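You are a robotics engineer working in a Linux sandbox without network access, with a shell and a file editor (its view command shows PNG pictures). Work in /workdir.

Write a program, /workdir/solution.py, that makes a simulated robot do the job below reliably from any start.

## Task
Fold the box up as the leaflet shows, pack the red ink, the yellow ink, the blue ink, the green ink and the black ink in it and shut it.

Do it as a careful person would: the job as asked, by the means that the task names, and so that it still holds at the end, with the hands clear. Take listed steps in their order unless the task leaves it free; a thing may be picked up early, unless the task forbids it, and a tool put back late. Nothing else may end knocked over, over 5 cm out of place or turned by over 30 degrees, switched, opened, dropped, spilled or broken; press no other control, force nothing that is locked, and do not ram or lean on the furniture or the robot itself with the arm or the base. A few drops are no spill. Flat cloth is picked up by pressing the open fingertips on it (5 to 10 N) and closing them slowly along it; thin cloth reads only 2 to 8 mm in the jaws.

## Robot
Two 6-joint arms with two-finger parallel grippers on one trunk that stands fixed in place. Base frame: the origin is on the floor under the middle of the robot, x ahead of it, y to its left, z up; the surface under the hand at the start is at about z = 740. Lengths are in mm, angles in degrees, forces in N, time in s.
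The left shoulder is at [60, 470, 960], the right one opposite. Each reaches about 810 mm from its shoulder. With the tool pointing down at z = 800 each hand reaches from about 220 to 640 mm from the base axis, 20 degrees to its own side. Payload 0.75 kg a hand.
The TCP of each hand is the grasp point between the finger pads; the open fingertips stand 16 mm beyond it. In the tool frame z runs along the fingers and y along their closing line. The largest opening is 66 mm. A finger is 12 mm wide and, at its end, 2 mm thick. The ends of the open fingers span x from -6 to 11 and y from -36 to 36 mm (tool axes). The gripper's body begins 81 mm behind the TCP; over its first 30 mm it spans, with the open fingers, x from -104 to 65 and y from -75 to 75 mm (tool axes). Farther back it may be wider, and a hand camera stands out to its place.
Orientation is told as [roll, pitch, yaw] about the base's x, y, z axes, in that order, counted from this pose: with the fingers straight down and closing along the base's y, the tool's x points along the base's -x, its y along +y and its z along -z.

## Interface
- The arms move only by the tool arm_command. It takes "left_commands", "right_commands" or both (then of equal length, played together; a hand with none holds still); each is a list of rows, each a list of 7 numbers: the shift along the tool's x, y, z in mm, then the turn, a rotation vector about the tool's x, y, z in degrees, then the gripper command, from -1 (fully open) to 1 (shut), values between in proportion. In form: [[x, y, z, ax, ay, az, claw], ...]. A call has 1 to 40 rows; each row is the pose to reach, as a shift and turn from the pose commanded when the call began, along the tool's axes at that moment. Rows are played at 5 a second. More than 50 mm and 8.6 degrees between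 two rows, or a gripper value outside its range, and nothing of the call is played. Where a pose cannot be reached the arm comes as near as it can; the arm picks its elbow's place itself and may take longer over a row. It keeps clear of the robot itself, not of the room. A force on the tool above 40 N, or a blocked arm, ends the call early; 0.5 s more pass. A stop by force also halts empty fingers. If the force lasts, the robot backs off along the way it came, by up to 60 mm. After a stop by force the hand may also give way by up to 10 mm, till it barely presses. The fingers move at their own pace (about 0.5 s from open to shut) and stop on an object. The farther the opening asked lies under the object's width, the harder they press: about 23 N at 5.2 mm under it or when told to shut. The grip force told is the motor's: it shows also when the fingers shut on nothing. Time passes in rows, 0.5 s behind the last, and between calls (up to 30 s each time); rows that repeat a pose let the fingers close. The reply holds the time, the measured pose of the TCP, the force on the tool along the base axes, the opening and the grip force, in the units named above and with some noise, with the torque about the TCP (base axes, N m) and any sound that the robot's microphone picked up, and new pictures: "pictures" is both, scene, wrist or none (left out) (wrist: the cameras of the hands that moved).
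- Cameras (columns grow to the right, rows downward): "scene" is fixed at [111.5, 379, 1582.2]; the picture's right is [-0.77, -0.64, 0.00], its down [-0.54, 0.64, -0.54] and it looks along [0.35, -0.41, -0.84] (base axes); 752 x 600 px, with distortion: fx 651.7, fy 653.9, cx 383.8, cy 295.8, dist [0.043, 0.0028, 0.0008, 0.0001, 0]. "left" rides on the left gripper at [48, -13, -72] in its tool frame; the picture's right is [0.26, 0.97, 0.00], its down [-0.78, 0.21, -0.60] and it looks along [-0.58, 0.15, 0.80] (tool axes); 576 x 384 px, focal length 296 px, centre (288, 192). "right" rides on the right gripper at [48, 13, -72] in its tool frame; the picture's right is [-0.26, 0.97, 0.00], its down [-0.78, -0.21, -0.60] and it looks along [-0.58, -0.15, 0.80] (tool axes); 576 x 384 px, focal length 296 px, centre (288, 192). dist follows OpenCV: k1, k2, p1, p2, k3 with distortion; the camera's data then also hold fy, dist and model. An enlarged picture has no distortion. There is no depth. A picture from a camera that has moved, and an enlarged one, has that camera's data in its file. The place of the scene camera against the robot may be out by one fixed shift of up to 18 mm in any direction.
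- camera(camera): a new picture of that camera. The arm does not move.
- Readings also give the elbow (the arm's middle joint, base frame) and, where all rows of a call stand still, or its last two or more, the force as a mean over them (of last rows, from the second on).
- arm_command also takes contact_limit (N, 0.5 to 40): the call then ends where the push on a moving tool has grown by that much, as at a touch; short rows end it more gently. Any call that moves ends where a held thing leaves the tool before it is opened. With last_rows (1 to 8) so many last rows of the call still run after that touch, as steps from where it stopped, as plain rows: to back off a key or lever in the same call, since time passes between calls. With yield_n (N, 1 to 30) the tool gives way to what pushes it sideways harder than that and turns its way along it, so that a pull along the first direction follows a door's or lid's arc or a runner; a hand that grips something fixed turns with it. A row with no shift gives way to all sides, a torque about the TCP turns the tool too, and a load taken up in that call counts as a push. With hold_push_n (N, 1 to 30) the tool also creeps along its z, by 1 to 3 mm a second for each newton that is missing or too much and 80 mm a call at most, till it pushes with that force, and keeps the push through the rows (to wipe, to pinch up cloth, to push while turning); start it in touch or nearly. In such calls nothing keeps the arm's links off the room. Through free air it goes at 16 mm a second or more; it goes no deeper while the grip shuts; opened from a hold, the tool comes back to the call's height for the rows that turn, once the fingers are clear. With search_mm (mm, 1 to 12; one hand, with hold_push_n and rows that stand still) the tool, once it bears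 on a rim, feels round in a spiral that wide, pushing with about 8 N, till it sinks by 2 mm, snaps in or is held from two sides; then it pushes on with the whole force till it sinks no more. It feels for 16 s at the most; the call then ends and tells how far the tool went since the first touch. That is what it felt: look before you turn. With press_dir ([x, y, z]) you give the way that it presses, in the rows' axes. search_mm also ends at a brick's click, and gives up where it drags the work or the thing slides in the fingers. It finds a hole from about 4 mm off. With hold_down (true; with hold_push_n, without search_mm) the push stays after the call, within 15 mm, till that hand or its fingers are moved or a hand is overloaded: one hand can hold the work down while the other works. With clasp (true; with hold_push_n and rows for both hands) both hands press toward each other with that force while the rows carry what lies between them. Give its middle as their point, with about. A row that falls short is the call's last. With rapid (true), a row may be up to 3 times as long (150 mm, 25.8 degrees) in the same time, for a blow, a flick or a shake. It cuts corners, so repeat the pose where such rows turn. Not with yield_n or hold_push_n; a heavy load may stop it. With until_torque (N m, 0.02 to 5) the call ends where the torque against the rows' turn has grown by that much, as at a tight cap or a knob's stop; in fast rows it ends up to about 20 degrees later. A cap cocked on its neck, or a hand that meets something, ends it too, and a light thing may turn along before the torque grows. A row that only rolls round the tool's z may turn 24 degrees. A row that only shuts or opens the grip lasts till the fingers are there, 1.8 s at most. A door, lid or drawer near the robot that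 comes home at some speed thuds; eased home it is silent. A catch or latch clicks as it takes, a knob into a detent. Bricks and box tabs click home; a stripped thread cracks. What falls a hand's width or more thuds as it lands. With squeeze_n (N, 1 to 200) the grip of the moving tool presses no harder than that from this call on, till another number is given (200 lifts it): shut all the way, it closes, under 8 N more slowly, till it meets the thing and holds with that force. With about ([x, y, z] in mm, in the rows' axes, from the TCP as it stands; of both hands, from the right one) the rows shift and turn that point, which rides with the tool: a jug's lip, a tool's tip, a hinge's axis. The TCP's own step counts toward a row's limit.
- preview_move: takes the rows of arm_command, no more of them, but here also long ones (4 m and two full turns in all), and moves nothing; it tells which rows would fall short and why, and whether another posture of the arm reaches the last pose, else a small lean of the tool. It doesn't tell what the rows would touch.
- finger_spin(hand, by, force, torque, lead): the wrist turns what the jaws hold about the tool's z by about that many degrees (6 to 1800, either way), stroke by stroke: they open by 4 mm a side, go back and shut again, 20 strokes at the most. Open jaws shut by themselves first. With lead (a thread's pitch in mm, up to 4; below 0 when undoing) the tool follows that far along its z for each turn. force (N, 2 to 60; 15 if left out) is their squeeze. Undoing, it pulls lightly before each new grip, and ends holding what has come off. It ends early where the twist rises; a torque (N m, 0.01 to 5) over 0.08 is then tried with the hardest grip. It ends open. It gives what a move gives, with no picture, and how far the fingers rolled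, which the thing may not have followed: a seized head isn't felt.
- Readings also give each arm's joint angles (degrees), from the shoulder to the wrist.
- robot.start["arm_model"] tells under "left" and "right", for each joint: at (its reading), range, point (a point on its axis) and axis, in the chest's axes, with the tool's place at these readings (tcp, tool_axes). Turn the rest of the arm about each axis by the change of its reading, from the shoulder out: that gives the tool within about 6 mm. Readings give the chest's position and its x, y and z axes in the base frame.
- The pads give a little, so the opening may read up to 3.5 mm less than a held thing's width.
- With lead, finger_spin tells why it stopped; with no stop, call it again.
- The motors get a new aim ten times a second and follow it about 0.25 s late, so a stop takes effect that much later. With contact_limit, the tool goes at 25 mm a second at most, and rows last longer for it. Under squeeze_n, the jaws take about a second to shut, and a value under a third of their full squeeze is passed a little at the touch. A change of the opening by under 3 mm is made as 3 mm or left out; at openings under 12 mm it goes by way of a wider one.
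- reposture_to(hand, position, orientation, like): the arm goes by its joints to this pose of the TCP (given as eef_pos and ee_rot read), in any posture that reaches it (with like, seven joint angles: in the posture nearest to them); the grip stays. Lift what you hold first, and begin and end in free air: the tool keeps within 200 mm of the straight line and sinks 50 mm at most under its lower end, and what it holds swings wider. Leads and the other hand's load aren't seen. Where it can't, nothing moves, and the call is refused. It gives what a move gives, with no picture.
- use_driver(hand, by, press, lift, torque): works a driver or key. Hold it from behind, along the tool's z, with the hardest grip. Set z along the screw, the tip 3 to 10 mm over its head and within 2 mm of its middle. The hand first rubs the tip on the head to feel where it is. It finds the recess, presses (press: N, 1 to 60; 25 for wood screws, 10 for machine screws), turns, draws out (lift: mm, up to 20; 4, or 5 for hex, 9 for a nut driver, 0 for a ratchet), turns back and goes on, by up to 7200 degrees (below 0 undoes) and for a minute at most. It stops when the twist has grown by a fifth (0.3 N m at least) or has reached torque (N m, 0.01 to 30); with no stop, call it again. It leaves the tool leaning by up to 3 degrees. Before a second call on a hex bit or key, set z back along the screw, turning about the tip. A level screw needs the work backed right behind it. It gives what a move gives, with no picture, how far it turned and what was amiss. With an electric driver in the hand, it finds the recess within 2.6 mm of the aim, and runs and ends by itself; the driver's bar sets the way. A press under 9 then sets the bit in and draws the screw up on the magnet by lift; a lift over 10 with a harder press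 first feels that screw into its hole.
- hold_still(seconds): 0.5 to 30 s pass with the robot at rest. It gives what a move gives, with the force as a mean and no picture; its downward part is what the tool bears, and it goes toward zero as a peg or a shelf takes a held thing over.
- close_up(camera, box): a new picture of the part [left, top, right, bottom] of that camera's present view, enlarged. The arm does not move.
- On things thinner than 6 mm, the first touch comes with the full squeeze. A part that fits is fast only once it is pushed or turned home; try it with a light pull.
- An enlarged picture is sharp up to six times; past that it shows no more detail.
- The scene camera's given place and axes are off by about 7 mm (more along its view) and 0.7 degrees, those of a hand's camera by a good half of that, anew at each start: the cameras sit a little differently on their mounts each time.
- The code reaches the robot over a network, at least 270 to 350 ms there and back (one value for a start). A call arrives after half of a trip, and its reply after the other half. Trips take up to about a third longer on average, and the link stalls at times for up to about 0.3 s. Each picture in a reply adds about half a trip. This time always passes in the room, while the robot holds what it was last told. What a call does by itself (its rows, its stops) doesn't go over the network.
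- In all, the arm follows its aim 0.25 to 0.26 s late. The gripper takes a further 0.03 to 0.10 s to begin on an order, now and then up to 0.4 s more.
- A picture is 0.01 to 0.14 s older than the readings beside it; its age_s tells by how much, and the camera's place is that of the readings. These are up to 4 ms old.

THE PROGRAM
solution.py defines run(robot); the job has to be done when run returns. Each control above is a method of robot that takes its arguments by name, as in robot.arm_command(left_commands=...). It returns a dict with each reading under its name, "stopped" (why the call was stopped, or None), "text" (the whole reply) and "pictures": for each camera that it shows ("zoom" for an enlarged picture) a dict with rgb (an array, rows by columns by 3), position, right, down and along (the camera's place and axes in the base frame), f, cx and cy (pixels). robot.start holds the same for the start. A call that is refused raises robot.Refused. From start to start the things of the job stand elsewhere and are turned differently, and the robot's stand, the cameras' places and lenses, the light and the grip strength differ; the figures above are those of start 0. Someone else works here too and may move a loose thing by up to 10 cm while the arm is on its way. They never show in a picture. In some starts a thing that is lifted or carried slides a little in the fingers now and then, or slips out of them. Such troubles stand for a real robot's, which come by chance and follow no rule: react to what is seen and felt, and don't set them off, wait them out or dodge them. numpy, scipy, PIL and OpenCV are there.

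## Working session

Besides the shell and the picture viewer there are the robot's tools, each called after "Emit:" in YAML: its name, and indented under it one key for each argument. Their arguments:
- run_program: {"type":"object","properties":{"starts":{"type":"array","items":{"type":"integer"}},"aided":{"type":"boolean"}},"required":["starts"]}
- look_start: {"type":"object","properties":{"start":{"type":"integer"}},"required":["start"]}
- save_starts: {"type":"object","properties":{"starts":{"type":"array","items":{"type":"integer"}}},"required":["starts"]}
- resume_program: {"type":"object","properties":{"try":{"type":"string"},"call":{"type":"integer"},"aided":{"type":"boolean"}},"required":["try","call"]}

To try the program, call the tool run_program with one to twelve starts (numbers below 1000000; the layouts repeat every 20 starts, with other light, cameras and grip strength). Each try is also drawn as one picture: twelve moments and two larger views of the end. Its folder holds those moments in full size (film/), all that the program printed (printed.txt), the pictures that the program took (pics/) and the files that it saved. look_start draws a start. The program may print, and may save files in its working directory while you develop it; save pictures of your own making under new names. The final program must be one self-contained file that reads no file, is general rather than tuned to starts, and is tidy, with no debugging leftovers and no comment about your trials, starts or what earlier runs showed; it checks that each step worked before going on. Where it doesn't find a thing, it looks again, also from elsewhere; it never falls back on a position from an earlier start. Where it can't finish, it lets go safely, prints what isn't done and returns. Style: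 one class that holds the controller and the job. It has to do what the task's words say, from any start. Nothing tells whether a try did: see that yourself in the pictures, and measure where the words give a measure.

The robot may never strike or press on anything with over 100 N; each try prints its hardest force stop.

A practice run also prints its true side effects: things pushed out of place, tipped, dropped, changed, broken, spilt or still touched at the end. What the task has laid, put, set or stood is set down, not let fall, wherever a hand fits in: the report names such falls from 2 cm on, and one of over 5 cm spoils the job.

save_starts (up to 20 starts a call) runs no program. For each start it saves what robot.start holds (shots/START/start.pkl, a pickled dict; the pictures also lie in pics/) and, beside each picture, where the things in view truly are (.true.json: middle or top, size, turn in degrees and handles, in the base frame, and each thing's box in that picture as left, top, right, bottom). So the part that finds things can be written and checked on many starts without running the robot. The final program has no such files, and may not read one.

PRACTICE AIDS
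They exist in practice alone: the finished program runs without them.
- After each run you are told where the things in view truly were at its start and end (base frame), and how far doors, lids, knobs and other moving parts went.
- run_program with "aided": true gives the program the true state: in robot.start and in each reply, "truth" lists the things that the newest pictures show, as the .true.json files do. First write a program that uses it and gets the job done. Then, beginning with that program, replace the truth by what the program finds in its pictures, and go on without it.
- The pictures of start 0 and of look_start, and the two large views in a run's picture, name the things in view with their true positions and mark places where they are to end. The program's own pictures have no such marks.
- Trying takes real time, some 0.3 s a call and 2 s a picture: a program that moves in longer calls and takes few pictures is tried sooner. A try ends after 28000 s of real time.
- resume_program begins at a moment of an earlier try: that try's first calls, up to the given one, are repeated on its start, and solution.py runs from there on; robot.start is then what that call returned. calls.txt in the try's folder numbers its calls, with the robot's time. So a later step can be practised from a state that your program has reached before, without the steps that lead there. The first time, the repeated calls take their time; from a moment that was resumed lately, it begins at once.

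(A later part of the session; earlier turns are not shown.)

Emit:
run_program:
  starts: [200,201,202,203,204,205,206,207,208,209,210,211]
  aided: false

```text
start 200: the program ran to its end; ended at 1224 s after 654 calls; force stops 0; side effects: none; picture: runs/064_start200/film.png
truly, at the start (base frame, mm): box middle [421.0, -100.0, 741.0], turned 155.0 degrees; red ink middle [296.0, 247.0, 750.0], turned -162.0 degrees; box inside top [421.0, -102.0, 743.0], turned 155.0 degrees; yellow ink middle [378.0, 156.0, 750.0], turned 130.0 degrees; blue ink middle [463.0, 159.0, 750.0], turned -46.0 degrees; green ink middle [456.0, 235.0, 750.0], turned 123.0 degrees; black ink middle [619.0, 200.0, 750.0], turned -156.0 degrees; box right side middle [317.0, -50.0, 741.0], turned to 0.0 degrees (shut 90.0, open 0.0); box right front ear middle [359.0, 37.0, 741.0], turned to -0.0 degrees (shut 90.0, open 0.0); box right back ear middle [276.0, -137.0, 741.0], turned to 0.0 degrees (shut 90.0, open 0.0); box front wall middle [463.0, -14.0, 741.0], turned to -0.0 degrees (shut 90.0, open 0.0); box back wall middle [380.0, -187.0, 741.0], turned to -0.0 degrees (shut 90.0, open 0.0); box wall top middle [474.0, 11.0, 741.0], turned to -0.0 degrees (shut 90.0, open 0.0); box inner wall middle [486.0, 35.0, 741.0], turned to -0.0 degrees (shut 90.0, open 0.0); box left side middle [526.0, -150.0, 741.0], turned to 0.0 degrees (shut 90.0, open 0.0); box right lid wing middle [245.0, -226.0, 741.0], turned to 0.0 degrees (shut 90.0, open 0.0)
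truly, at the end (base frame, mm): box middle [336.0, -91.0, 741.0], turned -175.0 degrees; red ink middle [296.0, 247.0, 750.0], turned -162.0 degrees; box inside top [336.0, -93.0, 743.0], turned -175.0 degrees; yellow ink middle [378.0, 156.0, 750.0], turned 130.0 degrees; blue ink middle [463.0, 159.0, 750.0], turned -46.0 degrees; green ink middle [456.0, 235.0, 750.0], turned 123.0 degrees; black ink middle [619.0, 200.0, 750.0], turned -156.0 degrees; box lid flap middle [360.0, -363.0, 742.0], turned to 0.4 degrees (shut 90.0, open 0.0); box lid middle [352.0, -277.0, 742.0], turned to 0.0 degrees (shut 90.0, open 0.0); box right lid wing middle [248.0, -289.0, 742.0], turned to 0.5 degrees (shut 90.0, open 0.0); box left lid wing middle [457.0, -271.0, 742.0], turned to 0.6 degrees (shut 90.0, open 0.0); box back wall middle [344.0, -187.0, 741.0], turned to 0.0 degrees (shut 90.0, open 0.0); box right back ear middle [275.0, -166.0, 768.0], turned to 88.9 degrees (shut 90.0, open 0.0); box left back ear middle [410.0, -154.0, 769.0], turned to 88.2 degrees (shut 90.0, open 0.0); box right side middle [242.0, -100.0, 766.0], turned to 83.8 degrees (shut 90.0, open 0.0); box left side middle [430.0, -83.0, 765.0], turned to 81.7 degrees (shut 90.0, open 0.0)
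truly, parts that move: box right side turns from 90 (shut) to 0 (open) degrees: 0 at the start, 0 to 140.1 on the way, 83.8 at the end; box right front ear turns from 90 (shut) to 0 (open) degrees: -0 at the start, -11.7 to 143.3 on the way, 84.6 at the end; box right back ear turns from 90 (shut) to 0 (open) degrees: 0 at the start, -11.7 to 152.3 on the way, 88.9 at the end; box front wall turns from 90 (shut) to 0 (open) degrees: -0 at the start, -0.1 to 90.9 on the way, 52.2 at the end; box back wall turns from 90 (shut) to 0 (open) degrees: -0 at the start, -0.7 to 1.2 on the way, 0 at the end; box wall top turns from 90 (shut) to 0 (open) degrees: -0 at the start, -0.3 to 63.3 on the way, 26.4 at the end; box inner wall turns from 90 (shut) to 0 (open) degrees: -0 at the start, -0 to 123.3 on the way, 68.7 at the end; box left side turns from 90 (shut) to 0 (open) degrees: 0 at the start, 0 to 136.6 on the way, 81.7 at the end
Stopped: could not roll the front wall in till it clicks. Not done: roll the front wall in till it clicks; raise the back wall; fold the near wing in; fold the far wing in; fold the flap; pack the red ink; pack the yellow ink; pack the blue ink; pack the green ink; pack the black ink; shut the lid.

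start 201: the program ran to its end; ended at 1259 s after 659 calls; force stops 0; side effects: none; picture: runs/064_start201/film.png
truly, at the start (base frame, mm): box middle [423.0, -106.0, 741.0], turned 172.0 degrees; red ink middle [642.0, 124.0, 750.0], turned 53.0 degrees; box inside top [423.0, -108.0, 743.0], turned 172.0 degrees; yellow ink middle [302.0, 217.0, 750.0], turned -44.0 degrees; blue ink middle [568.0, 130.0, 750.0], turned -55.0 degrees; green ink middle [318.0, 143.0, 750.0], turned 23.0 degrees; black ink middle [478.0, 125.0, 750.0], turned 89.0 degrees; box right front ear middle [322.0, 6.0, 741.0], turned to -0.0 degrees (shut 90.0, open 0.0); box right side middle [308.0, -90.0, 741.0], turned to 0.0 degrees (shut 90.0, open 0.0); box inner wall middle [444.0, 42.0, 741.0], turned to 0.0 degrees (shut 90.0, open 0.0); box wall top middle [440.0, 16.0, 741.0], turned to -0.0 degrees (shut 90.0, open 0.0); box right back ear middle [295.0, -185.0, 741.0], turned to 0.0 degrees (shut 90.0, open 0.0); box front wall middle [436.0, -11.0, 741.0], turned to -0.0 degrees (shut 90.0, open 0.0); box back wall middle [410.0, -201.0, 741.0], turned to -0.0 degrees (shut 90.0, open 0.0); box right lid wing middle [293.0, -279.0, 741.0], turned to 0.0 degrees (shut 90.0, open 0.0); box left front ear middle [551.0, -26.0, 741.0], turned to -0.0 degrees (shut 90.0, open 0.0)
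truly, at the end (base frame, mm): box middle [363.0, -84.0, 741.0], turned 179.0 degrees; box inside top [363.0, -86.0, 743.0], turned 179.0 degrees; box back wall middle [362.0, -157.0, 766.0], turned to 87.5 degrees (shut 90.0, open 0.0); box right back ear middle [297.0, -151.0, 766.0], turned to 89.6 degrees (shut 90.0, open 0.0); box left back ear middle [427.0, -154.0, 766.0], turned to 89.6 degrees (shut 90.0, open 0.0); box lid middle [363.0, -91.0, 787.0], turned to 94.7 degrees (shut 90.0, open 0.0); box right lid wing middle [276.0, -87.0, 769.0], turned to 87.8 degrees (shut 90.0, open 0.0); box right side middle [272.0, -82.0, 766.0], turned to 89.6 degrees (shut 90.0, open 0.0); box left lid wing middle [451.0, -91.0, 769.0], turned to 88.6 degrees (shut 90.0, open 0.0); box left side middle [455.0, -86.0, 766.0], turned to 89.6 degrees (shut 90.0, open 0.0)
truly, parts that move: box right front ear turns from 90 (shut) to 0 (open) degrees: -0 at the start, -8.7 to 142.1 on the way, 89.6 at the end; box right side turns from 90 (shut) to 0 (open) degrees: 0 at the start, 0 to 138.7 on the way, 89.6 at the end; box inner wall turns from 90 (shut) to 0 (open) degrees: 0 at the start, 0 to 108.5 on the way, 97.2 at the end; box wall top turns from 90 (shut) to 0 (open) degrees: -0 at the start, -0.2 to 97.8 on the way, 81.9 at the end; box right back ear turns from 90 (shut) to 0 (open) degrees: 0 at the start, -8.7 to 150.2 on the way, 89.6 at the end; box front wall turns from 90 (shut) to 0 (open) degrees: -0 at the start, -0.3 to 90.4 on the way, 89.5 at the end; box back wall turns from 90 (shut) to 0 (open) degrees: -0 at the start, -0.7 to 90.5 on the way, 87.5 at the end; box right lid wing turns from 90 (shut) to 0 (open) degrees: 0 at the start,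 -0.1 to 141.8 on the way, 87.8 at the end

start 202: the program ran to its end; ended at 1458 s after 754 calls; force stops 1, the hardest at 40 N; side effects: none; picture: runs/064_start202/film.png
truly, at the start (base frame, mm): box middle [392.0, -171.0, 741.0], turned 162.0 degrees; red ink middle [358.0, 139.0, 750.0], turned 42.0 degrees; box inside top [391.0, -173.0, 743.0], turned 162.0 degrees; yellow ink middle [516.0, 154.0, 750.0], turned -8.0 degrees; blue ink middle [479.0, 48.0, 750.0], turned -102.0 degrees; green ink middle [444.0, 155.0, 750.0], turned -45.0 degrees; black ink middle [304.0, 40.0, 750.0], turned 70.0 degrees; box back wall middle [362.0, -262.0, 741.0], turned to -0.0 degrees (shut 90.0, open 0.0); box right side middle [282.0, -135.0, 741.0], turned to 0.0 degrees (shut 90.0, open 0.0); box right back ear middle [252.0, -225.0, 741.0], turned to 0.0 degrees (shut 90.0, open 0.0); box front wall middle [422.0, -80.0, 741.0], turned to -0.0 degrees (shut 90.0, open 0.0); box left side middle [502.0, -208.0, 741.0], turned to 0.0 degrees (shut 90.0, open 0.0); box left back ear middle [471.0, -298.0, 741.0], turned to 0.0 degrees (shut 90.0, open 0.0); box wall top middle [431.0, -54.0, 741.0], turned to -0.0 degrees (shut 90.0, open 0.0); box lid middle [333.0, -348.0, 741.0], turned to -0.0 degrees (shut 90.0, open 0.0); box right front ear middle [313.0, -42.0, 741.0], turned to -0.0 degrees (shut 90.0, open 0.0)
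truly, at the end (base frame, mm): box middle [371.0, -73.0, 741.0], turned -179.0 degrees; box inside top [371.0, -75.0, 743.0], turned -179.0 degrees; box back wall middle [372.0, -146.0, 766.0], turned to 87.5 degrees (shut 90.0, open 0.0); box right back ear middle [307.0, -143.0, 766.0], turned to 89.4 degrees (shut 90.0, open 0.0); box lid middle [371.0, -80.0, 786.0], turned to 95.1 degrees (shut 90.0, open 0.0); box right lid wing middle [283.0, -80.0, 768.0], turned to 87.8 degrees (shut 90.0, open 0.0); box right side middle [279.0, -75.0, 766.0], turned to 89.7 degrees (shut 90.0, open 0.0); box left lid wing middle [458.0, -76.0, 768.0], turned to 88.5 degrees (shut 90.0, open 0.0)
truly, parts that move: box back wall turns from 90 (shut) to 0 (open) degrees: -0 at the start, -0.7 to 90.5 on the way, 87.5 at the end; box right side turns from 90 (shut) to 0 (open) degrees: 0 at the start, 0 to 139.9 on the way, 89.7 at the end; box right back ear turns from 90 (shut) to 0 (open) degrees: 0 at the start, -11.2 to 153.3 on the way, 89.4 at the end; box front wall turns from 90 (shut) to 0 (open) degrees: -0 at the start, -0.1 to 90.5 on the way, 89.5 at the end; box left side turns from 90 (shut) to 0 (open) degrees: 0 at the start, 0 to 137.6 on the way, 89.7 at the end; box left back ear turns from 90 (shut) to 0 (open) degrees: 0 at the start, -6.3 to 153.3 on the way, 89.4 at the end; box wall top turns from 90 (shut) to 0 (open) degrees: -0 at the start, -0.8 to 97.9 on the way, 82 at the end; box lid turns from 90 (shut) to 0 (open) degrees: -0 at the start, -10.3 to 95.1 on the way, 95.1 at the end

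start 203: the program ran to its end; ended at 1376 s after 704 calls; force stops 0; side effects: none; picture: runs/064_start203/film.png
truly, at the start (base frame, mm): box middle [431.0, -184.0, 741.0], turned -163.0 degrees; red ink middle [371.0, 74.0, 750.0], turned 139.0 degrees; box inside top [432.0, -186.0, 743.0], turned -163.0 degrees; yellow ink middle [386.0, 175.0, 750.0], turned -137.0 degrees; blue ink middle [466.0, 150.0, 750.0], turned -139.0 degrees; green ink middle [492.0, 45.0, 750.0], turned -49.0 degrees; black ink middle [607.0, 144.0, 750.0], turned 89.0 degrees; box right front ear middle [292.0, -124.0, 741.0], turned to -0.0 degrees (shut 90.0, open 0.0); box right side middle [321.0, -218.0, 741.0], turned to 0.0 degrees (shut 90.0, open 0.0); box front wall middle [403.0, -92.0, 741.0], turned to -0.0 degrees (shut 90.0, open 0.0); box wall top middle [395.0, -66.0, 741.0], turned to -0.0 degrees (shut 90.0, open 0.0); box inner wall middle [387.0, -40.0, 741.0], turned to 0.0 degrees (shut 90.0, open 0.0); box right back ear middle [349.0, -309.0, 741.0], turned to 0.0 degrees (shut 90.0, open 0.0); box back wall middle [459.0, -276.0, 741.0], turned to -0.0 degrees (shut 90.0, open 0.0); box left front ear middle [513.0, -57.0, 741.0], turned to -0.0 degrees (shut 90.0, open 0.0); box left side middle [542.0, -150.0, 741.0], turned to 0.0 degrees (shut 90.0, open 0.0)
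truly, at the end (base frame, mm): box middle [374.0, -69.0, 741.0], turned -176.0 degrees; box inside top [374.0, -71.0, 743.0], turned -176.0 degrees; box right back ear middle [315.0, -142.0, 766.0], turned to 89.5 degrees (shut 90.0, open 0.0); box back wall middle [379.0, -142.0, 766.0], turned to 87.5 degrees (shut 90.0, open 0.0); box lid middle [374.0, -76.0, 786.0], turned to 95.2 degrees (shut 90.0, open 0.0); box right lid wing middle [287.0, -81.0, 768.0], turned to 87.8 degrees (shut 90.0, open 0.0); box right side middle [282.0, -76.0, 766.0], turned to 89.7 degrees (shut 90.0, open 0.0)
truly, parts that move: box right front ear turns from 90 (shut) to 0 (open) degrees: -0 at the start, -16.4 to 142.4 on the way, 89.6 at the end; box right side turns from 90 (shut) to 0 (open) degrees: 0 at the start, 0 to 142.1 on the way, 89.7 at the end; box front wall turns from 90 (shut) to 0 (open) degrees: -0 at the start, -0.2 to 90.5 on the way, 89.5 at the end; box wall top turns from 90 (shut) to 0 (open) degrees: -0 at the start, -0.6 to 97.6 on the way, 81.5 at the end; box inner wall turns from 90 (shut) to 0 (open) degrees: 0 at the start, -0.4 to 106.7 on the way, 97.5 at the end; box right back ear turns from 90 (shut) to 0 (open) degrees: 0 at the start, -16.4 to 153 on the way, 89.5 at the end; box back wall turns from 90 (shut) to 0 (open) degrees: -0 at the start, -0.7 to 90.5 on the way, 87.5 at the end; box left front ear turns from 90 (shut) to 0 (open) degrees: -0 at the start, -5.9 to 144.6 on the way, 89.6 at the end

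start 204: the program ran to its end; ended at 1210 s after 634 calls; force stops 0; side effects: none; picture: runs/064_start204/film.png
truly, at the start (base frame, mm): box middle [429.0, -182.0, 741.0], turned 179.0 degrees; red ink middle [392.0, 164.0, 750.0], turned 130.0 degrees; box inside top [429.0, -184.0, 743.0], turned 179.0 degrees; yellow ink middle [282.0, 188.0, 750.0], turned 66.0 degrees; blue ink middle [524.0, 110.0, 750.0], turned -58.0 degrees; green ink middle [303.0, 55.0, 750.0], turned 103.0 degrees; black ink middle [390.0, 72.0, 750.0], turned -116.0 degrees; box right side middle [314.0, -181.0, 741.0], turned to 0.0 degrees (shut 90.0, open 0.0); box right front ear middle [315.0, -83.0, 741.0], turned to -0.0 degrees (shut 90.0, open 0.0); box front wall middle [430.0, -86.0, 741.0], turned to -0.0 degrees (shut 90.0, open 0.0); box wall top middle [431.0, -59.0, 741.0], turned to -0.0 degrees (shut 90.0, open 0.0); box inner wall middle [431.0, -32.0, 741.0], turned to 0.0 degrees (shut 90.0, open 0.0); box right back ear middle [313.0, -276.0, 741.0], turned to 0.0 degrees (shut 90.0, open 0.0); box back wall middle [428.0, -278.0, 741.0], turned to -0.0 degrees (shut 90.0, open 0.0); box left front ear middle [546.0, -86.0, 741.0], turned to -0.0 degrees (shut 90.0, open 0.0); box left side middle [545.0, -183.0, 741.0], turned to 0.0 degrees (shut 90.0, open 0.0)
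truly, at the end (base frame, mm): box middle [369.0, -80.0, 741.0], turned 180.0 degrees; box back wall middle [368.0, -153.0, 766.0], turned to 87.5 degrees (shut 90.0, open 0.0); box right back ear middle [304.0, -148.0, 766.0], turned to 89.4 degrees (shut 90.0, open 0.0); box lid middle [369.0, -87.0, 787.0], turned to 94.6 degrees (shut 90.0, open 0.0); box right lid wing middle [281.0, -84.0, 769.0], turned to 87.8 degrees (shut 90.0, open 0.0); box right side middle [277.0, -79.0, 766.0], turned to 89.6 degrees (shut 90.0, open 0.0); box left lid wing middle [456.0, -85.0, 769.0], turned to 88.2 degrees (shut 90.0, open 0.0); box left side middle [460.0, -81.0, 766.0], turned to 89.6 degrees (shut 90.0, open 0.0)
truly, parts that move: box right side turns from 90 (shut) to 0 (open) degrees: 0 at the start, 0 to 137.2 on the way, 89.6 at the end; box right front ear turns from 90 (shut) to 0 (open) degrees: -0 at the start, -5.5 to 142.5 on the way, 89.6 at the end; box front wall turns from 90 (shut) to 0 (open) degrees: -0 at the start, -0.1 to 90.4 on the way, 89.5 at the end; box wall top turns from 90 (shut) to 0 (open) degrees: -0 at the start, -1 to 96.2 on the way, 81.7 at the end; box inner wall turns from 90 (shut) to 0 (open) degrees: 0 at the start, -0.7 to 108.5 on the way, 97.4 at the end; box right back ear turns from 90 (shut) to 0 (open) degrees: 0 at the start, -5.5 to 151.3 on the way, 89.4 at the end; box back wall turns from 90 (shut) to 0 (open) degrees: -0 at the start, -0.7 to 90.5 on the way, 87.5 at the end; box left front ear turns from 90 (shut) to 0 (open) degrees: -0 at the start, -8.2 to 142.7 on the way, 89.6 at the end

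start 205: the program ran to its end; ended at 1385 s after 747 calls; force stops 1, the hardest at 40 N; side effects: none; picture: runs/064_start205/film.png
truly, at the start (base frame, mm): box middle [466.0, -205.0, 741.0], turned 173.0 degrees; red ink middle [316.0, 10.0, 750.0], turned -113.0 degrees; box inside top [466.0, -207.0, 743.0], turned 173.0 degrees; yellow ink middle [635.0, 45.0, 750.0], turned 78.0 degrees; blue ink middle [423.0, 27.0, 750.0], turned -112.0 degrees; green ink middle [360.0, 119.0, 750.0], turned -123.0 degrees; black ink middle [519.0, 68.0, 750.0], turned 98.0 degrees; box right side middle [352.0, -191.0, 741.0], turned to 0.0 degrees (shut 90.0, open 0.0); box right front ear middle [364.0, -94.0, 741.0], turned to -0.0 degrees (shut 90.0, open 0.0); box front wall middle [478.0, -110.0, 741.0], turned to -0.0 degrees (shut 90.0, open 0.0); box wall top middle [481.0, -83.0, 741.0], turned to -0.0 degrees (shut 90.0, open 0.0); box right back ear middle [340.0, -285.0, 741.0], turned to 0.0 degrees (shut 90.0, open 0.0); box inner wall middle [485.0, -56.0, 741.0], turned to 0.0 degrees (shut 90.0, open 0.0); box back wall middle [455.0, -300.0, 741.0], turned to -0.0 degrees (shut 90.0, open 0.0); box left side middle [581.0, -219.0, 741.0], turned to 0.0 degrees (shut 90.0, open 0.0); box left front ear middle [593.0, -123.0, 741.0], turned to -0.0 degrees (shut 90.0, open 0.0)
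truly, at the end (base frame, mm): box middle [364.0, -74.0, 741.0], turned -179.0 degrees; box back wall middle [365.0, -147.0, 766.0], turned to 87.5 degrees (shut 90.0, open 0.0); box right back ear middle [300.0, -144.0, 766.0], turned to 89.4 degrees (shut 90.0, open 0.0); box lid middle [364.0, -82.0, 787.0], turned to 94.3 degrees (shut 90.0, open 0.0); box right lid wing middle [276.0, -80.0, 769.0], turned to 87.8 degrees (shut 90.0, open 0.0); box right side middle [272.0, -76.0, 766.0], turned to 89.6 degrees (shut 90.0, open 0.0); box left lid wing middle [451.0, -78.0, 769.0], turned to 88.7 degrees (shut 90.0, open 0.0); box left side middle [455.0, -73.0, 766.0], turned to 90.2 degrees (shut 90.0, open 0.0)
truly, parts that move: box right side turns from 90 (shut) to 0 (open) degrees: 0 at the start, 0 to 139.1 on the way, 89.6 at the end; box right front ear turns from 90 (shut) to 0 (open) degrees: -0 at the start, -9.5 to 141.5 on the way, 89.6 at the end; box front wall turns from 90 (shut) to 0 (open) degrees: -0 at the start, -0.2 to 90.8 on the way, 89.5 at the end; box wall top turns from 90 (shut) to 0 (open) degrees: -0 at the start, -0.3 to 97.6 on the way, 80.3 at the end; box right back ear turns from 90 (shut) to 0 (open) degrees: 0 at the start, -9.5 to 151 on the way, 89.4 at the end; box inner wall turns from 90 (shut) to 0 (open) degrees: 0 at the start, 0 to 120.2 on the way, 98.7 at the end; box back wall turns from 90 (shut) to 0 (open) degrees: -0 at the start, -0.8 to 90.5 on the way, 87.5 at the end; box left side turns from 90 (shut) to 0 (open) degrees: 0 at the start, 0 to 137.4 on the way, 90.2 at the end
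Trying to put the red ink aside: the red ink was missed

start 206: the program ran to its end; ended at 1251 s after 652 calls; force stops 0; side effects: none; picture: runs/064_start206/film.png
truly, at the start (base frame, mm): box middle [356.0, -140.0, 741.0], turned 168.0 degrees; red ink middle [507.0, 65.0, 750.0], turned 126.0 degrees; box inside top [356.0, -142.0, 743.0], turned 168.0 degrees; yellow ink middle [404.0, 86.0, 750.0], turned 109.0 degrees; blue ink middle [452.0, 201.0, 750.0], turned 168.0 degrees; black ink middle [572.0, 141.0, 750.0], turned 136.0 degrees; box right front ear middle [263.0, -22.0, 741.0], turned to -0.0 degrees (shut 90.0, open 0.0); box right side middle [243.0, -117.0, 741.0], turned to 0.0 degrees (shut 90.0, open 0.0); box front wall middle [375.0, -47.0, 741.0], turned to -0.0 degrees (shut 90.0, open 0.0); box wall top middle [381.0, -20.0, 741.0], turned to -0.0 degrees (shut 90.0, open 0.0); box inner wall middle [386.0, 7.0, 741.0], turned to 0.0 degrees (shut 90.0, open 0.0); box right back ear middle [224.0, -210.0, 741.0], turned to 0.0 degrees (shut 90.0, open 0.0); box back wall middle [336.0, -234.0, 741.0], turned to -0.0 degrees (shut 90.0, open 0.0); box left front ear middle [489.0, -68.0, 741.0], turned to -0.0 degrees (shut 90.0, open 0.0); box left side middle [469.0, -164.0, 741.0], turned to 0.0 degrees (shut 90.0, open 0.0); box right lid wing middle [215.0, -304.0, 741.0], turned to 0.0 degrees (shut 90.0, open 0.0)
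truly, at the end (base frame, mm): box middle [364.0, -78.0, 741.0], turned 180.0 degrees; box inside top [364.0, -80.0, 743.0], turned 180.0 degrees; box back wall middle [364.0, -151.0, 766.0], turned to 87.5 degrees (shut 90.0, open 0.0); box right back ear middle [299.0, -147.0, 766.0], turned to 89.4 degrees (shut 90.0, open 0.0); box lid middle [364.0, -85.0, 787.0], turned to 94.5 degrees (shut 90.0, open 0.0); box right lid wing middle [277.0, -83.0, 769.0], turned to 87.8 degrees (shut 90.0, open 0.0); box right side middle [273.0, -78.0, 766.0], turned to 89.6 degrees (shut 90.0, open 0.0); box left lid wing middle [452.0, -84.0, 769.0], turned to 87.9 degrees (shut 90.0, open 0.0); box left side middle [456.0, -79.0, 766.0], turned to 89.6 degrees (shut 90.0, open 0.0)
truly, parts that move: box right front ear turns from 90 (shut) to 0 (open) degrees: -0 at the start, -15.7 to 142.9 on the way, 89.6 at the end; box right side turns from 90 (shut) to 0 (open) degrees: 0 at the start, 0 to 141.8 on the way, 89.6 at the end; box front wall turns from 90 (shut) to 0 (open) degrees: -0 at the start, -0.2 to 90.5 on the way, 89.5 at the end; box wall top turns from 90 (shut) to 0 (open) degrees: -0 at the start, -1.1 to 95.9 on the way, 80.5 at the end; box inner wall turns from 90 (shut) to 0 (open) degrees: 0 at the start, -0.9 to 109 on the way, 98.5 at the end; box right back ear turns from 90 (shut) to 0 (open) degrees: 0 at the start, -15.6 to 152.6 on the way, 89.4 at the end; box back wall turns from 90 (shut) to 0 (open) degrees: -0 at the start, -0.7 to 90.5 on the way, 87.5 at the end; box left front ear turns from 90 (shut) to 0 (open) degrees: -0 at the start, -5.7 to 144.3 on the way, 89.6 at the end

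start 207: the program ran to its end; ended at 1403 s after 720 calls; force stops 0; side effects: none; picture: runs/064_start207/film.png
truly, at the start (base frame, mm): box middle [391.0, -185.0, 741.0], turned -165.0 degrees; red ink middle [510.0, 48.0, 750.0], turned -94.0 degrees; box inside top [392.0, -186.0, 743.0], turned -165.0 degrees; yellow ink middle [519.0, 167.0, 750.0], turned 17.0 degrees; blue ink middle [447.0, 61.0, 750.0], turned 88.0 degrees; green ink middle [654.0, 96.0, 750.0], turned -165.0 degrees; black ink middle [309.0, 82.0, 750.0], turned 43.0 degrees; box front wall middle [366.0, -92.0, 741.0], turned to -0.0 degrees (shut 90.0, open 0.0); box right front ear middle [254.0, -121.0, 741.0], turned to -0.0 degrees (shut 90.0, open 0.0); box wall top middle [358.0, -66.0, 741.0], turned to -0.0 degrees (shut 90.0, open 0.0); box inner wall middle [351.0, -40.0, 741.0], turned to 0.0 degrees (shut 90.0, open 0.0); box right side middle [280.0, -215.0, 741.0], turned to 0.0 degrees (shut 90.0, open 0.0); box left front ear middle [477.0, -60.0, 741.0], turned to -0.0 degrees (shut 90.0, open 0.0); box back wall middle [417.0, -277.0, 741.0], turned to -0.0 degrees (shut 90.0, open 0.0); box right back ear middle [305.0, -307.0, 741.0], turned to 0.0 degrees (shut 90.0, open 0.0); box left side middle [503.0, -154.0, 741.0], turned to 0.0 degrees (shut 90.0, open 0.0)
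truly, at the end (base frame, mm): box middle [364.0, -68.0, 741.0], turned -178.0 degrees; box inside top [365.0, -69.0, 743.0], turned -178.0 degrees; box back wall middle [367.0, -140.0, 766.0], turned to 87.5 degrees (shut 90.0, open 0.0); box right back ear middle [302.0, -138.0, 766.0], turned to 89.5 degrees (shut 90.0, open 0.0); box left back ear middle [431.0, -134.0, 766.0], turned to 89.4 degrees (shut 90.0, open 0.0); box lid middle [365.0, -75.0, 786.0], turned to 95.2 degrees (shut 90.0, open 0.0); box right lid wing middle [277.0, -75.0, 768.0], turned to 87.8 degrees (shut 90.0, open 0.0); box right side middle [273.0, -70.0, 766.0], turned to 89.7 degrees (shut 90.0, open 0.0)
truly, parts that move: box front wall turns from 90 (shut) to 0 (open) degrees: -0 at the start, -0.1 to 90.5 on the way, 89.5 at the end; box right front ear turns from 90 (shut) to 0 (open) degrees: -0 at the start, -8.9 to 143.2 on the way, 89.6 at the end; box wall top turns from 90 (shut) to 0 (open) degrees: -0 at the start, -0.5 to 98.2 on the way, 82.3 at the end; box inner wall turns from 90 (shut) to 0 (open) degrees: 0 at the start, -0.3 to 108.8 on the way, 96.8 at the end; box right side turns from 90 (shut) to 0 (open) degrees: 0 at the start, 0 to 138.8 on the way, 89.7 at the end; box left front ear turns from 90 (shut) to 0 (open) degrees: -0 at the start, -8.1 to 145.8 on the way, 89.6 at the end; box back wall turns from 90 (shut) to 0 (open) degrees: -0 at the start, -0.7 to 90.5 on the way, 87.5 at the end; box right back ear turns from 90 (shut) to 0 (open) degrees: 0 at the start, -8.9 to 154.9 on the way, 89.5 at the end
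Trying to pack the red ink: the red ink was missed

start 208: the program ran to its end; ended at 1410 s after 716 calls; force stops 0; side effects: none; picture: runs/064_start208/film.png
truly, at the start (base frame, mm): box middle [389.0, -165.0, 741.0], turned -176.0 degrees; red ink middle [306.0, 88.0, 750.0], turned 9.0 degrees; box inside top [389.0, -166.0, 743.0], turned -176.0 degrees; yellow ink middle [335.0, 188.0, 750.0], turned -163.0 degrees; blue ink middle [508.0, 15.0, 750.0], turned -100.0 degrees; green ink middle [540.0, 88.0, 750.0], turned 174.0 degrees; black ink middle [483.0, 190.0, 750.0], turned -65.0 degrees; box front wall middle [382.0, -69.0, 741.0], turned to -0.0 degrees (shut 90.0, open 0.0); box wall top middle [380.0, -42.0, 741.0], turned to -0.0 degrees (shut 90.0, open 0.0); box right front ear middle [267.0, -75.0, 741.0], turned to -0.0 degrees (shut 90.0, open 0.0); box inner wall middle [379.0, -15.0, 741.0], turned to 0.0 degrees (shut 90.0, open 0.0); box right side middle [273.0, -173.0, 741.0], turned to 0.0 degrees (shut 90.0, open 0.0); box left front ear middle [497.0, -60.0, 741.0], turned to -0.0 degrees (shut 90.0, open 0.0); box left side middle [504.0, -157.0, 741.0], turned to 0.0 degrees (shut 90.0, open 0.0); box back wall middle [395.0, -260.0, 741.0], turned to -0.0 degrees (shut 90.0, open 0.0); box right back ear middle [280.0, -268.0, 741.0], turned to 0.0 degrees (shut 90.0, open 0.0)
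truly, at the end (base frame, mm): box middle [358.0, -74.0, 741.0], turned -178.0 degrees; box inside top [358.0, -76.0, 743.0], turned -178.0 degrees; box back wall middle [360.0, -147.0, 766.0], turned to 87.5 degrees (shut 90.0, open 0.0); box right back ear middle [296.0, -145.0, 766.0], turned to 89.4 degrees (shut 90.0, open 0.0); box left back ear middle [425.0, -140.0, 766.0], turned to 89.4 degrees (shut 90.0, open 0.0); box lid middle [358.0, -81.0, 787.0], turned to 94.7 degrees (shut 90.0, open 0.0); box right lid wing middle [270.0, -82.0, 769.0], turned to 87.8 degrees (shut 90.0, open 0.0); box right side middle [266.0, -78.0, 766.0], turned to 89.7 degrees (shut 90.0, open 0.0); box left lid wing middle [445.0, -75.0, 769.0], turned to 87.8 degrees (shut 90.0, open 0.0)
truly, parts that move: box front wall turns from 90 (shut) to 0 (open) degrees: -0 at the start, -0.1 to 90.5 on the way, 89.5 at the end; box wall top turns from 90 (shut) to 0 (open) degrees: -0 at the start, -0.3 to 97.7 on the way, 81.8 at the end; box right front ear turns from 90 (shut) to 0 (open) degrees: -0 at the start, -14.1 to 142.5 on the way, 89.6 at the end; box inner wall turns from 90 (shut) to 0 (open) degrees: 0 at the start, 0 to 100.1 on the way, 97.2 at the end; box right side turns from 90 (shut) to 0 (open) degrees: 0 at the start, 0 to 141.3 on the way, 89.7 at the end; box left front ear turns from 90 (shut) to 0 (open) degrees: -0 at the start, -4.6 to 145.6 on the way, 89.6 at the end; box left side turns from 90 (shut) to 0 (open) degrees: 0 at the start, 0 to 136.7 on the way, 89.7 at the end; box back wall turns from 90 (shut) to 0 (open) degrees: -0 at the start, -0.6 to 90.5 on the way, 87.5 at the end
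Trying to put the blue ink aside: the blue ink was missed

start 209: the program ran to its end; ended at 1351 s after 711 calls; force stops 0; side effects: none; picture: runs/064_start209/film.png
truly, at the start (base frame, mm): box middle [436.0, -200.0, 741.0], turned -164.0 degrees; red ink middle [318.0, 92.0, 750.0], turned -92.0 degrees; box inside top [437.0, -201.0, 743.0], turned -164.0 degrees; yellow ink middle [375.0, 18.0, 750.0], turned -112.0 degrees; blue ink middle [501.0, 179.0, 750.0], turned -119.0 degrees; green ink middle [392.0, 104.0, 750.0], turned -10.0 degrees; black ink middle [520.0, 98.0, 750.0], turned -48.0 degrees; box right front ear middle [299.0, -137.0, 741.0], turned to -0.0 degrees (shut 90.0, open 0.0); box right side middle [325.0, -231.0, 741.0], turned to 0.0 degrees (shut 90.0, open 0.0); box wall top middle [403.0, -81.0, 741.0], turned to -0.0 degrees (shut 90.0, open 0.0); box inner wall middle [396.0, -55.0, 741.0], turned to 0.0 degrees (shut 90.0, open 0.0); box front wall middle [410.0, -108.0, 741.0], turned to -0.0 degrees (shut 90.0, open 0.0); box right back ear middle [351.0, -323.0, 741.0], turned to 0.0 degrees (shut 90.0, open 0.0); box left front ear middle [521.0, -75.0, 741.0], turned to -0.0 degrees (shut 90.0, open 0.0); box back wall middle [462.0, -292.0, 741.0], turned to -0.0 degrees (shut 90.0, open 0.0); box left side middle [548.0, -169.0, 741.0], turned to 0.0 degrees (shut 90.0, open 0.0)
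truly, at the end (base frame, mm): box middle [368.0, -77.0, 741.0], turned -180.0 degrees; box inside top [368.0, -79.0, 743.0], turned -180.0 degrees; box back wall middle [369.0, -150.0, 766.0], turned to 87.5 degrees (shut 90.0, open 0.0); box right back ear middle [304.0, -146.0, 766.0], turned to 89.4 degrees (shut 90.0, open 0.0); box left back ear middle [433.0, -145.0, 766.0], turned to 89.4 degrees (shut 90.0, open 0.0); box lid middle [368.0, -84.0, 787.0], turned to 94.4 degrees (shut 90.0, open 0.0); box right lid wing middle [281.0, -82.0, 769.0], turned to 87.8 degrees (shut 90.0, open 0.0); box right side middle [277.0, -77.0, 766.0], turned to 89.6 degrees (shut 90.0, open 0.0); box left lid wing middle [456.0, -82.0, 769.0], turned to 87.9 degrees (shut 90.0, open 0.0); box left side middle [460.0, -77.0, 766.0], turned to 89.6 degrees (shut 90.0, open 0.0)
truly, parts that move: box right front ear turns from 90 (shut) to 0 (open) degrees: -0 at the start, -1.4 to 142 on the way, 89.6 at the end; box right side turns from 90 (shut) to 0 (open) degrees: 0 at the start, 0 to 135 on the way, 89.6 at the end; box wall top turns from 90 (shut) to 0 (open) degrees: -0 at the start, -0.3 to 96.1 on the way, 81.6 at the end; box inner wall turns from 90 (shut) to 0 (open) degrees: 0 at the start, 0 to 108.9 on the way, 97.5 at the end; box front wall turns from 90 (shut) to 0 (open) degrees: -0 at the start, -0.1 to 90.5 on the way, 89.5 at the end; box right back ear turns from 90 (shut) to 0 (open) degrees: 0 at the start, -1.4 to 150.2 on the way, 89.4 at the end; box left front ear turns from 90 (shut) to 0 (open) degrees: -0 at the start, -4.8 to 143.7 on the way, 89.6 at the end; box back wall turns from 90 (shut) to 0 (open) degrees: -0 at the start,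 -0.4 to 90.5 on the way, 87.5 at the end

start 210: the program ran to its end; ended at 1290 s after 677 calls; force stops 0; side effects: none; picture: runs/064_start210/film.png
truly, at the start (base frame, mm): box middle [437.0, -61.0, 741.0], turned 175.0 degrees; red ink middle [583.0, 153.0, 750.0], turned -115.0 degrees; box inside top [437.0, -63.0, 743.0], turned 175.0 degrees; yellow ink middle [396.0, 236.0, 750.0], turned -108.0 degrees; blue ink middle [318.0, 212.0, 750.0], turned 33.0 degrees; green ink middle [345.0, 116.0, 750.0], turned 12.0 degrees; black ink middle [516.0, 154.0, 750.0], turned 85.0 degrees; box right side middle [322.0, -51.0, 741.0], turned to 0.0 degrees (shut 90.0, open 0.0); box right front ear middle [331.0, 46.0, 741.0], turned to -0.0 degrees (shut 90.0, open 0.0); box right back ear middle [313.0, -145.0, 741.0], turned to 0.0 degrees (shut 90.0, open 0.0); box inner wall middle [450.0, 88.0, 741.0], turned to 0.0 degrees (shut 90.0, open 0.0); box front wall middle [446.0, 34.0, 741.0], turned to -0.0 degrees (shut 90.0, open 0.0); box back wall middle [428.0, -156.0, 741.0], turned to -0.0 degrees (shut 90.0, open 0.0); box wall top middle [448.0, 62.0, 741.0], turned to -0.0 degrees (shut 90.0, open 0.0); box right lid wing middle [315.0, -240.0, 741.0], turned to 0.0 degrees (shut 90.0, open 0.0); box left side middle [552.0, -71.0, 741.0], turned to 0.0 degrees (shut 90.0, open 0.0)
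truly, at the end (base frame, mm): box middle [369.0, -77.0, 741.0], turned 180.0 degrees; box inside top [369.0, -79.0, 743.0], turned 180.0 degrees; box back wall middle [369.0, -150.0, 766.0], turned to 87.5 degrees (shut 90.0, open 0.0); box right back ear middle [304.0, -145.0, 766.0], turned to 89.5 degrees (shut 90.0, open 0.0); box left back ear middle [434.0, -145.0, 766.0], turned to 89.5 degrees (shut 90.0, open 0.0); box lid middle [369.0, -84.0, 787.0], turned to 94.6 degrees (shut 90.0, open 0.0); box right lid wing middle [281.0, -81.0, 769.0], turned to 87.8 degrees (shut 90.0, open 0.0); box right side middle [278.0, -77.0, 766.0], turned to 89.6 degrees (shut 90.0, open 0.0); box left lid wing middle [457.0, -82.0, 769.0], turned to 88.3 degrees (shut 90.0, open 0.0)
truly, parts that move: box right side turns from 90 (shut) to 0 (open) degrees: 0 at the start, 0 to 134.4 on the way, 89.6 at the end; box right front ear turns from 90 (shut) to 0 (open) degrees: -0 at the start, -0.6 to 142.6 on the way, 89.6 at the end; box right back ear turns from 90 (shut) to 0 (open) degrees: 0 at the start, -0.6 to 151.9 on the way, 89.5 at the end; box inner wall turns from 90 (shut) to 0 (open) degrees: 0 at the start, -0.7 to 110 on the way, 98.3 at the end; box front wall turns from 90 (shut) to 0 (open) degrees: -0 at the start, -0.5 to 90.5 on the way, 89.5 at the end; box back wall turns from 90 (shut) to 0 (open) degrees: -0 at the start, -0.7 to 90.5 on the way, 87.5 at the end; box wall top turns from 90 (shut) to 0 (open) degrees: -0 at the start, -1.1 to 93.1 on the way, 80.8 at the end; box right lid wing turns from 90 (shut) to 0 (open) degrees: 0 at the start, -0.3 to 144.1 on the way, 87.8 at the end

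start 211: the program ran to its end; ended at 1341 s after 673 calls; force stops 0; side effects: none; picture: runs/064_start211/film.png
truly, at the start (base frame, mm): box middle [357.0, -140.0, 741.0], turned -172.0 degrees; red ink middle [418.0, 112.0, 750.0], turned 122.0 degrees; box inside top [357.0, -141.0, 743.0], turned -172.0 degrees; yellow ink middle [327.0, 200.0, 750.0], turned 66.0 degrees; blue ink middle [513.0, 68.0, 750.0], turned 91.0 degrees; green ink middle [403.0, 196.0, 750.0], turned -58.0 degrees; black ink middle [572.0, 154.0, 750.0], turned 37.0 degrees; box front wall middle [343.0, -45.0, 741.0], turned to -0.0 degrees (shut 90.0, open 0.0); box wall top middle [339.0, -18.0, 741.0], turned to -0.0 degrees (shut 90.0, open 0.0); box inner wall middle [335.0, 9.0, 741.0], turned to 0.0 degrees (shut 90.0, open 0.0); box right side middle [242.0, -156.0, 741.0], turned to 0.0 degrees (shut 90.0, open 0.0); box right front ear middle [229.0, -59.0, 741.0], turned to -0.0 degrees (shut 90.0, open 0.0); box left side middle [471.0, -123.0, 741.0], turned to 0.0 degrees (shut 90.0, open 0.0); box left front ear middle [457.0, -27.0, 741.0], turned to -0.0 degrees (shut 90.0, open 0.0); box back wall middle [370.0, -234.0, 741.0], turned to -0.0 degrees (shut 90.0, open 0.0); box right back ear middle [256.0, -250.0, 741.0], turned to 0.0 degrees (shut 90.0, open 0.0)
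truly, at the end (base frame, mm): box middle [367.0, -77.0, 741.0], turned -180.0 degrees; box inside top [367.0, -79.0, 743.0], turned -180.0 degrees; box back wall middle [368.0, -150.0, 766.0], turned to 87.5 degrees (shut 90.0, open 0.0); box right back ear middle [303.0, -146.0, 766.0], turned to 89.4 degrees (shut 90.0, open 0.0); box lid middle [367.0, -84.0, 786.0], turned to 95.2 degrees (shut 90.0, open 0.0); box right lid wing middle [279.0, -83.0, 768.0], turned to 87.8 degrees (shut 90.0, open 0.0); box right side middle [276.0, -78.0, 766.0], turned to 89.7 degrees (shut 90.0, open 0.0); box left lid wing middle [455.0, -81.0, 768.0], turned to 88.4 degrees (shut 90.0, open 0.0)
truly, parts that move: box front wall turns from 90 (shut) to 0 (open) degrees: -0 at the start, -0 to 90.5 on the way, 89.5 at the end; box wall top turns from 90 (shut) to 0 (open) degrees: -0 at the start, -0.3 to 97.7 on the way, 81.2 at the end; box inner wall turns from 90 (shut) to 0 (open) degrees: 0 at the start, -0.1 to 109.7 on the way, 97.8 at the end; box right side turns from 90 (shut) to 0 (open) degrees: 0 at the start, 0 to 137.2 on the way, 89.7 at the end; box right front ear turns from 90 (shut) to 0 (open) degrees: -0 at the start, -5.6 to 143.2 on the way, 89.6 at the end; box left side turns from 90 (shut) to 0 (open) degrees: 0 at the start, 0 to 137.3 on the way, 89.7 at the end; box left front ear turns from 90 (shut) to 0 (open) degrees: -0 at the start, -5.8 to 145.6 on the way, 89.6 at the end; box back wall turns from 90 (shut) to 0 (open) degrees: -0 at the start, -0.6 to 90.5 on the way, 87.5 at the end
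Trying to pack the green ink: the green ink was missed
```

View /workdir/runs/064_start200/film.png

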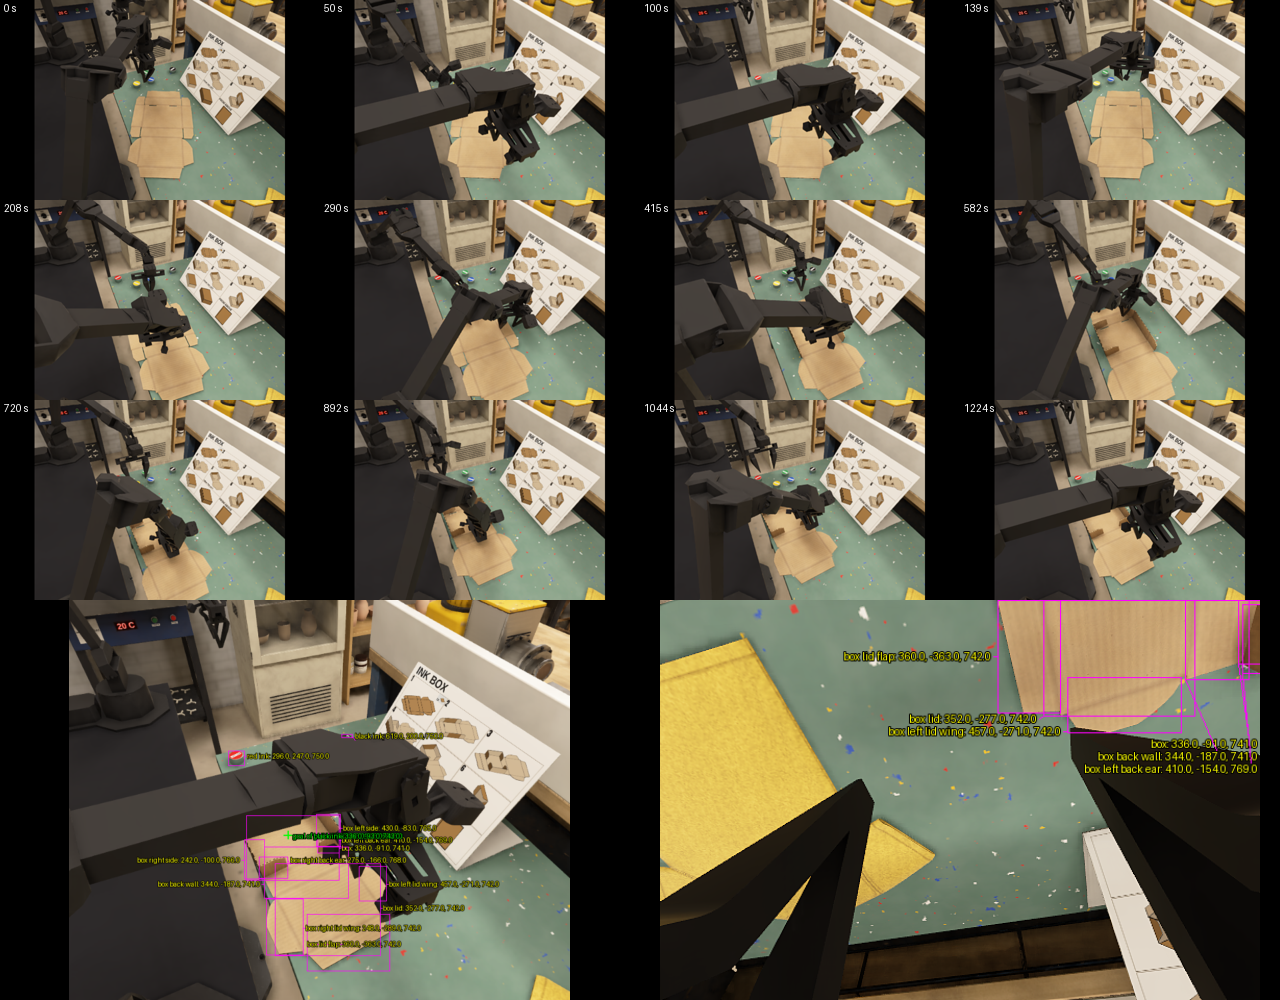

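```bash
cd /workdir/runs/064_start200; ls | head; ls pics | wc -l; ls pics | tail -70 | tr '\n' ' '; wc -l calls.txt; sed -n '255,420p' calls.txt | cut -c1-170
```

```text
calls.txt
film
film.png
pics
printed.txt
solution.py
354
556_right.json 556_right.png 557_zoom.json 557_zoom.png 562_left.json 562_left.png 564_right.json 564_right.png 565_zoom.json 565_zoom.png 575_left.json 575_left.png 576_zoom.json 576_zoom.png 590_left.json 590_left.png 591_right.json 591_right.png 592_zoom.json 592_zoom.png 598_left.json 598_left.png 599_right.json 599_right.png 600_zoom.json 600_zoom.png 608_left.json 608_left.png 609_zoom.json 609_zoom.png 623_left.json 623_left.png 624_right.json 624_right.png 625_zoom.json 625_zoom.png 631_left.json 631_left.png 632_right.json 632_right.png 633_zoom.json 633_zoom.png 641_left.json 641_left.png 642_zoom.json 642_zoom.png 656_left.json 656_left.png 657_right.json 657_right.png 658_zoom.json 658_zoom.png 663_left.json 663_left.png 664_right.json 664_right.png 665_zoom.json 665_zoom.png 674_left.json 674_left.png 675_zoom.json 675_zoom.png 676_scene.json 676_scene.png 690_left.json 690_left.png 691_right.json 691_right.png 692_zoom.json 692_zoom.png 654 calls.txt
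255 502.2 s arm_command
256 504.7 s arm_command
257 506.6 s arm_command
258 508.4 s arm_command
259 512.6 s arm_command
260 513.8 s arm_command
261 515.2 s hold_still
262 515.5 s camera
263 516.1 s camera
264 516.6 s close_up
265 518.6 s arm_command
266 520.5 s arm_command
267 521.5 s arm_command
268 522.6 s arm_command
269 524.4 s arm_command
270 525.6 s arm_command
271 527.0 s hold_still
272 527.3 s camera
273 527.9 s close_up
274 529.8 s arm_command
275 531.7 s arm_command
276 532.8 s arm_command
277 533.8 s arm_command
278 537.1 s arm_command
279 540.4 s arm_command
280 542.2 s arm_command
281 544.1 s arm_command
282 546.0 s arm_command
283 547.8 s arm_command
284 549.2 s hold_still
285 549.5 s camera
286 550.0 s camera
287 550.6 s close_up
288 552.2 s arm_command
289 553.4 s arm_command
290 557.5 s arm_command
291 558.8 s arm_command
292 560.1 s hold_still
293 560.5 s camera
294 561.0 s camera
295 561.5 s close_up
296 563.5 s arm_command
297 565.6 s arm_command
298 566.7 s arm_command
299 574.0 s arm_command
300 575.2 s arm_command
301 576.6 s hold_still
302 576.9 s camera
303 577.4 s close_up
304 581.6 s arm_command
305 586.1 s arm_command
306 594.0 s hold_still
307 597.9 s arm_command
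308 599.1 s arm_command
309 600.5 s hold_still
310 600.8 s camera
311 601.3 s close_up
312 603.0 s arm_command
313 606.6 s arm_command
314 608.1 s arm_command
315 609.5 s hold_still
316 609.8 s camera
317 610.4 s close_up
318 614.9 s arm_command
319 620.2 s arm_command
320 628.1 s hold_still
321 631.8 s arm_command
322 633.0 s arm_command
323 634.4 s hold_still
324 634.7 s camera
325 635.3 s close_up
326 636.9 s arm_command
327 641.2 s arm_command
328 642.8 s arm_command
329 644.7 s arm_command
330 647.5 s hold_still
331 650.4 s arm_command
332 651.8 s hold_still
333 652.1 s camera
334 652.6 s close_up
335 654.1 s arm_command
336 661.7 s arm_command
337 663.5 s arm_command
338 665.4 s arm_command
339 669.6 s arm_command
340 670.8 s arm_command
341 672.2 s hold_still
342 672.5 s camera
343 673.1 s camera
344 673.6 s close_up
345 675.6 s arm_command
346 677.5 s arm_command
347 678.5 s arm_command
348 679.6 s arm_command
349 681.4 s arm_command
350 682.6 s arm_command
351 684.0 s hold_still
352 684.3 s camera
353 684.9 s close_up
354 686.8 s arm_command
355 688.7 s arm_command
356 689.8 s arm_command
357 690.8 s arm_command
358 694.2 s arm_command
359 697.5 s arm_command
360 699.4 s arm_command
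361 701.2 s arm_command
362 703.1 s arm_command
363 705.0 s arm_command
364 706.3 s hold_still
365 706.7 s camera
366 707.2 s camera
367 707.8 s close_up
368 709.7 s arm_command
369 714.0 s arm_command
370 715.2 s arm_command
371 716.6 s hold_still
372 716.9 s camera
373 717.5 s camera
374 718.0 s close_up
375 720.0 s arm_command
376 721.9 s arm_command
377 722.9 s arm_command
378 724.2 s arm_command
379 728.3 s arm_command
380 729.8 s arm_command
381 731.1 s hold_still
382 731.5 s camera
383 732.0 s close_up
384 734.4 s arm_command
385 736.4 s arm_command
386 740.3 s arm_command
387 742.6 s hold_still
388 745.7 s arm_command
389 747.4 s arm_command
390 751.0 s arm_command
391 758.9 s hold_still
392 762.4 s arm_command
393 763.4 s arm_command
394 764.8 s hold_still
395 765.1 s camera
396 765.7 s close_up
397 767.6 s arm_command
398 768.9 s arm_command
399 770.7 s arm_command
400 772.2 s arm_command
401 773.5 s hold_still
402 773.9 s camera
403 774.4 s close_up
404 776.8 s arm_command
405 778.9 s arm_command
406 782.7 s arm_command
407 785.1 s hold_still
408 788.2 s arm_command
409 789.8 s arm_command
410 793.5 s arm_command
411 801.3 s hold_still
412 804.8 s arm_command
413 805.9 s arm_command
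414 807.2 s hold_still
415 807.6 s camera
416 808.1 s close_up
417 810.0 s arm_command
418 813.3 s arm_command
419 816.6 s arm_command
420 820.7 s arm_command
```

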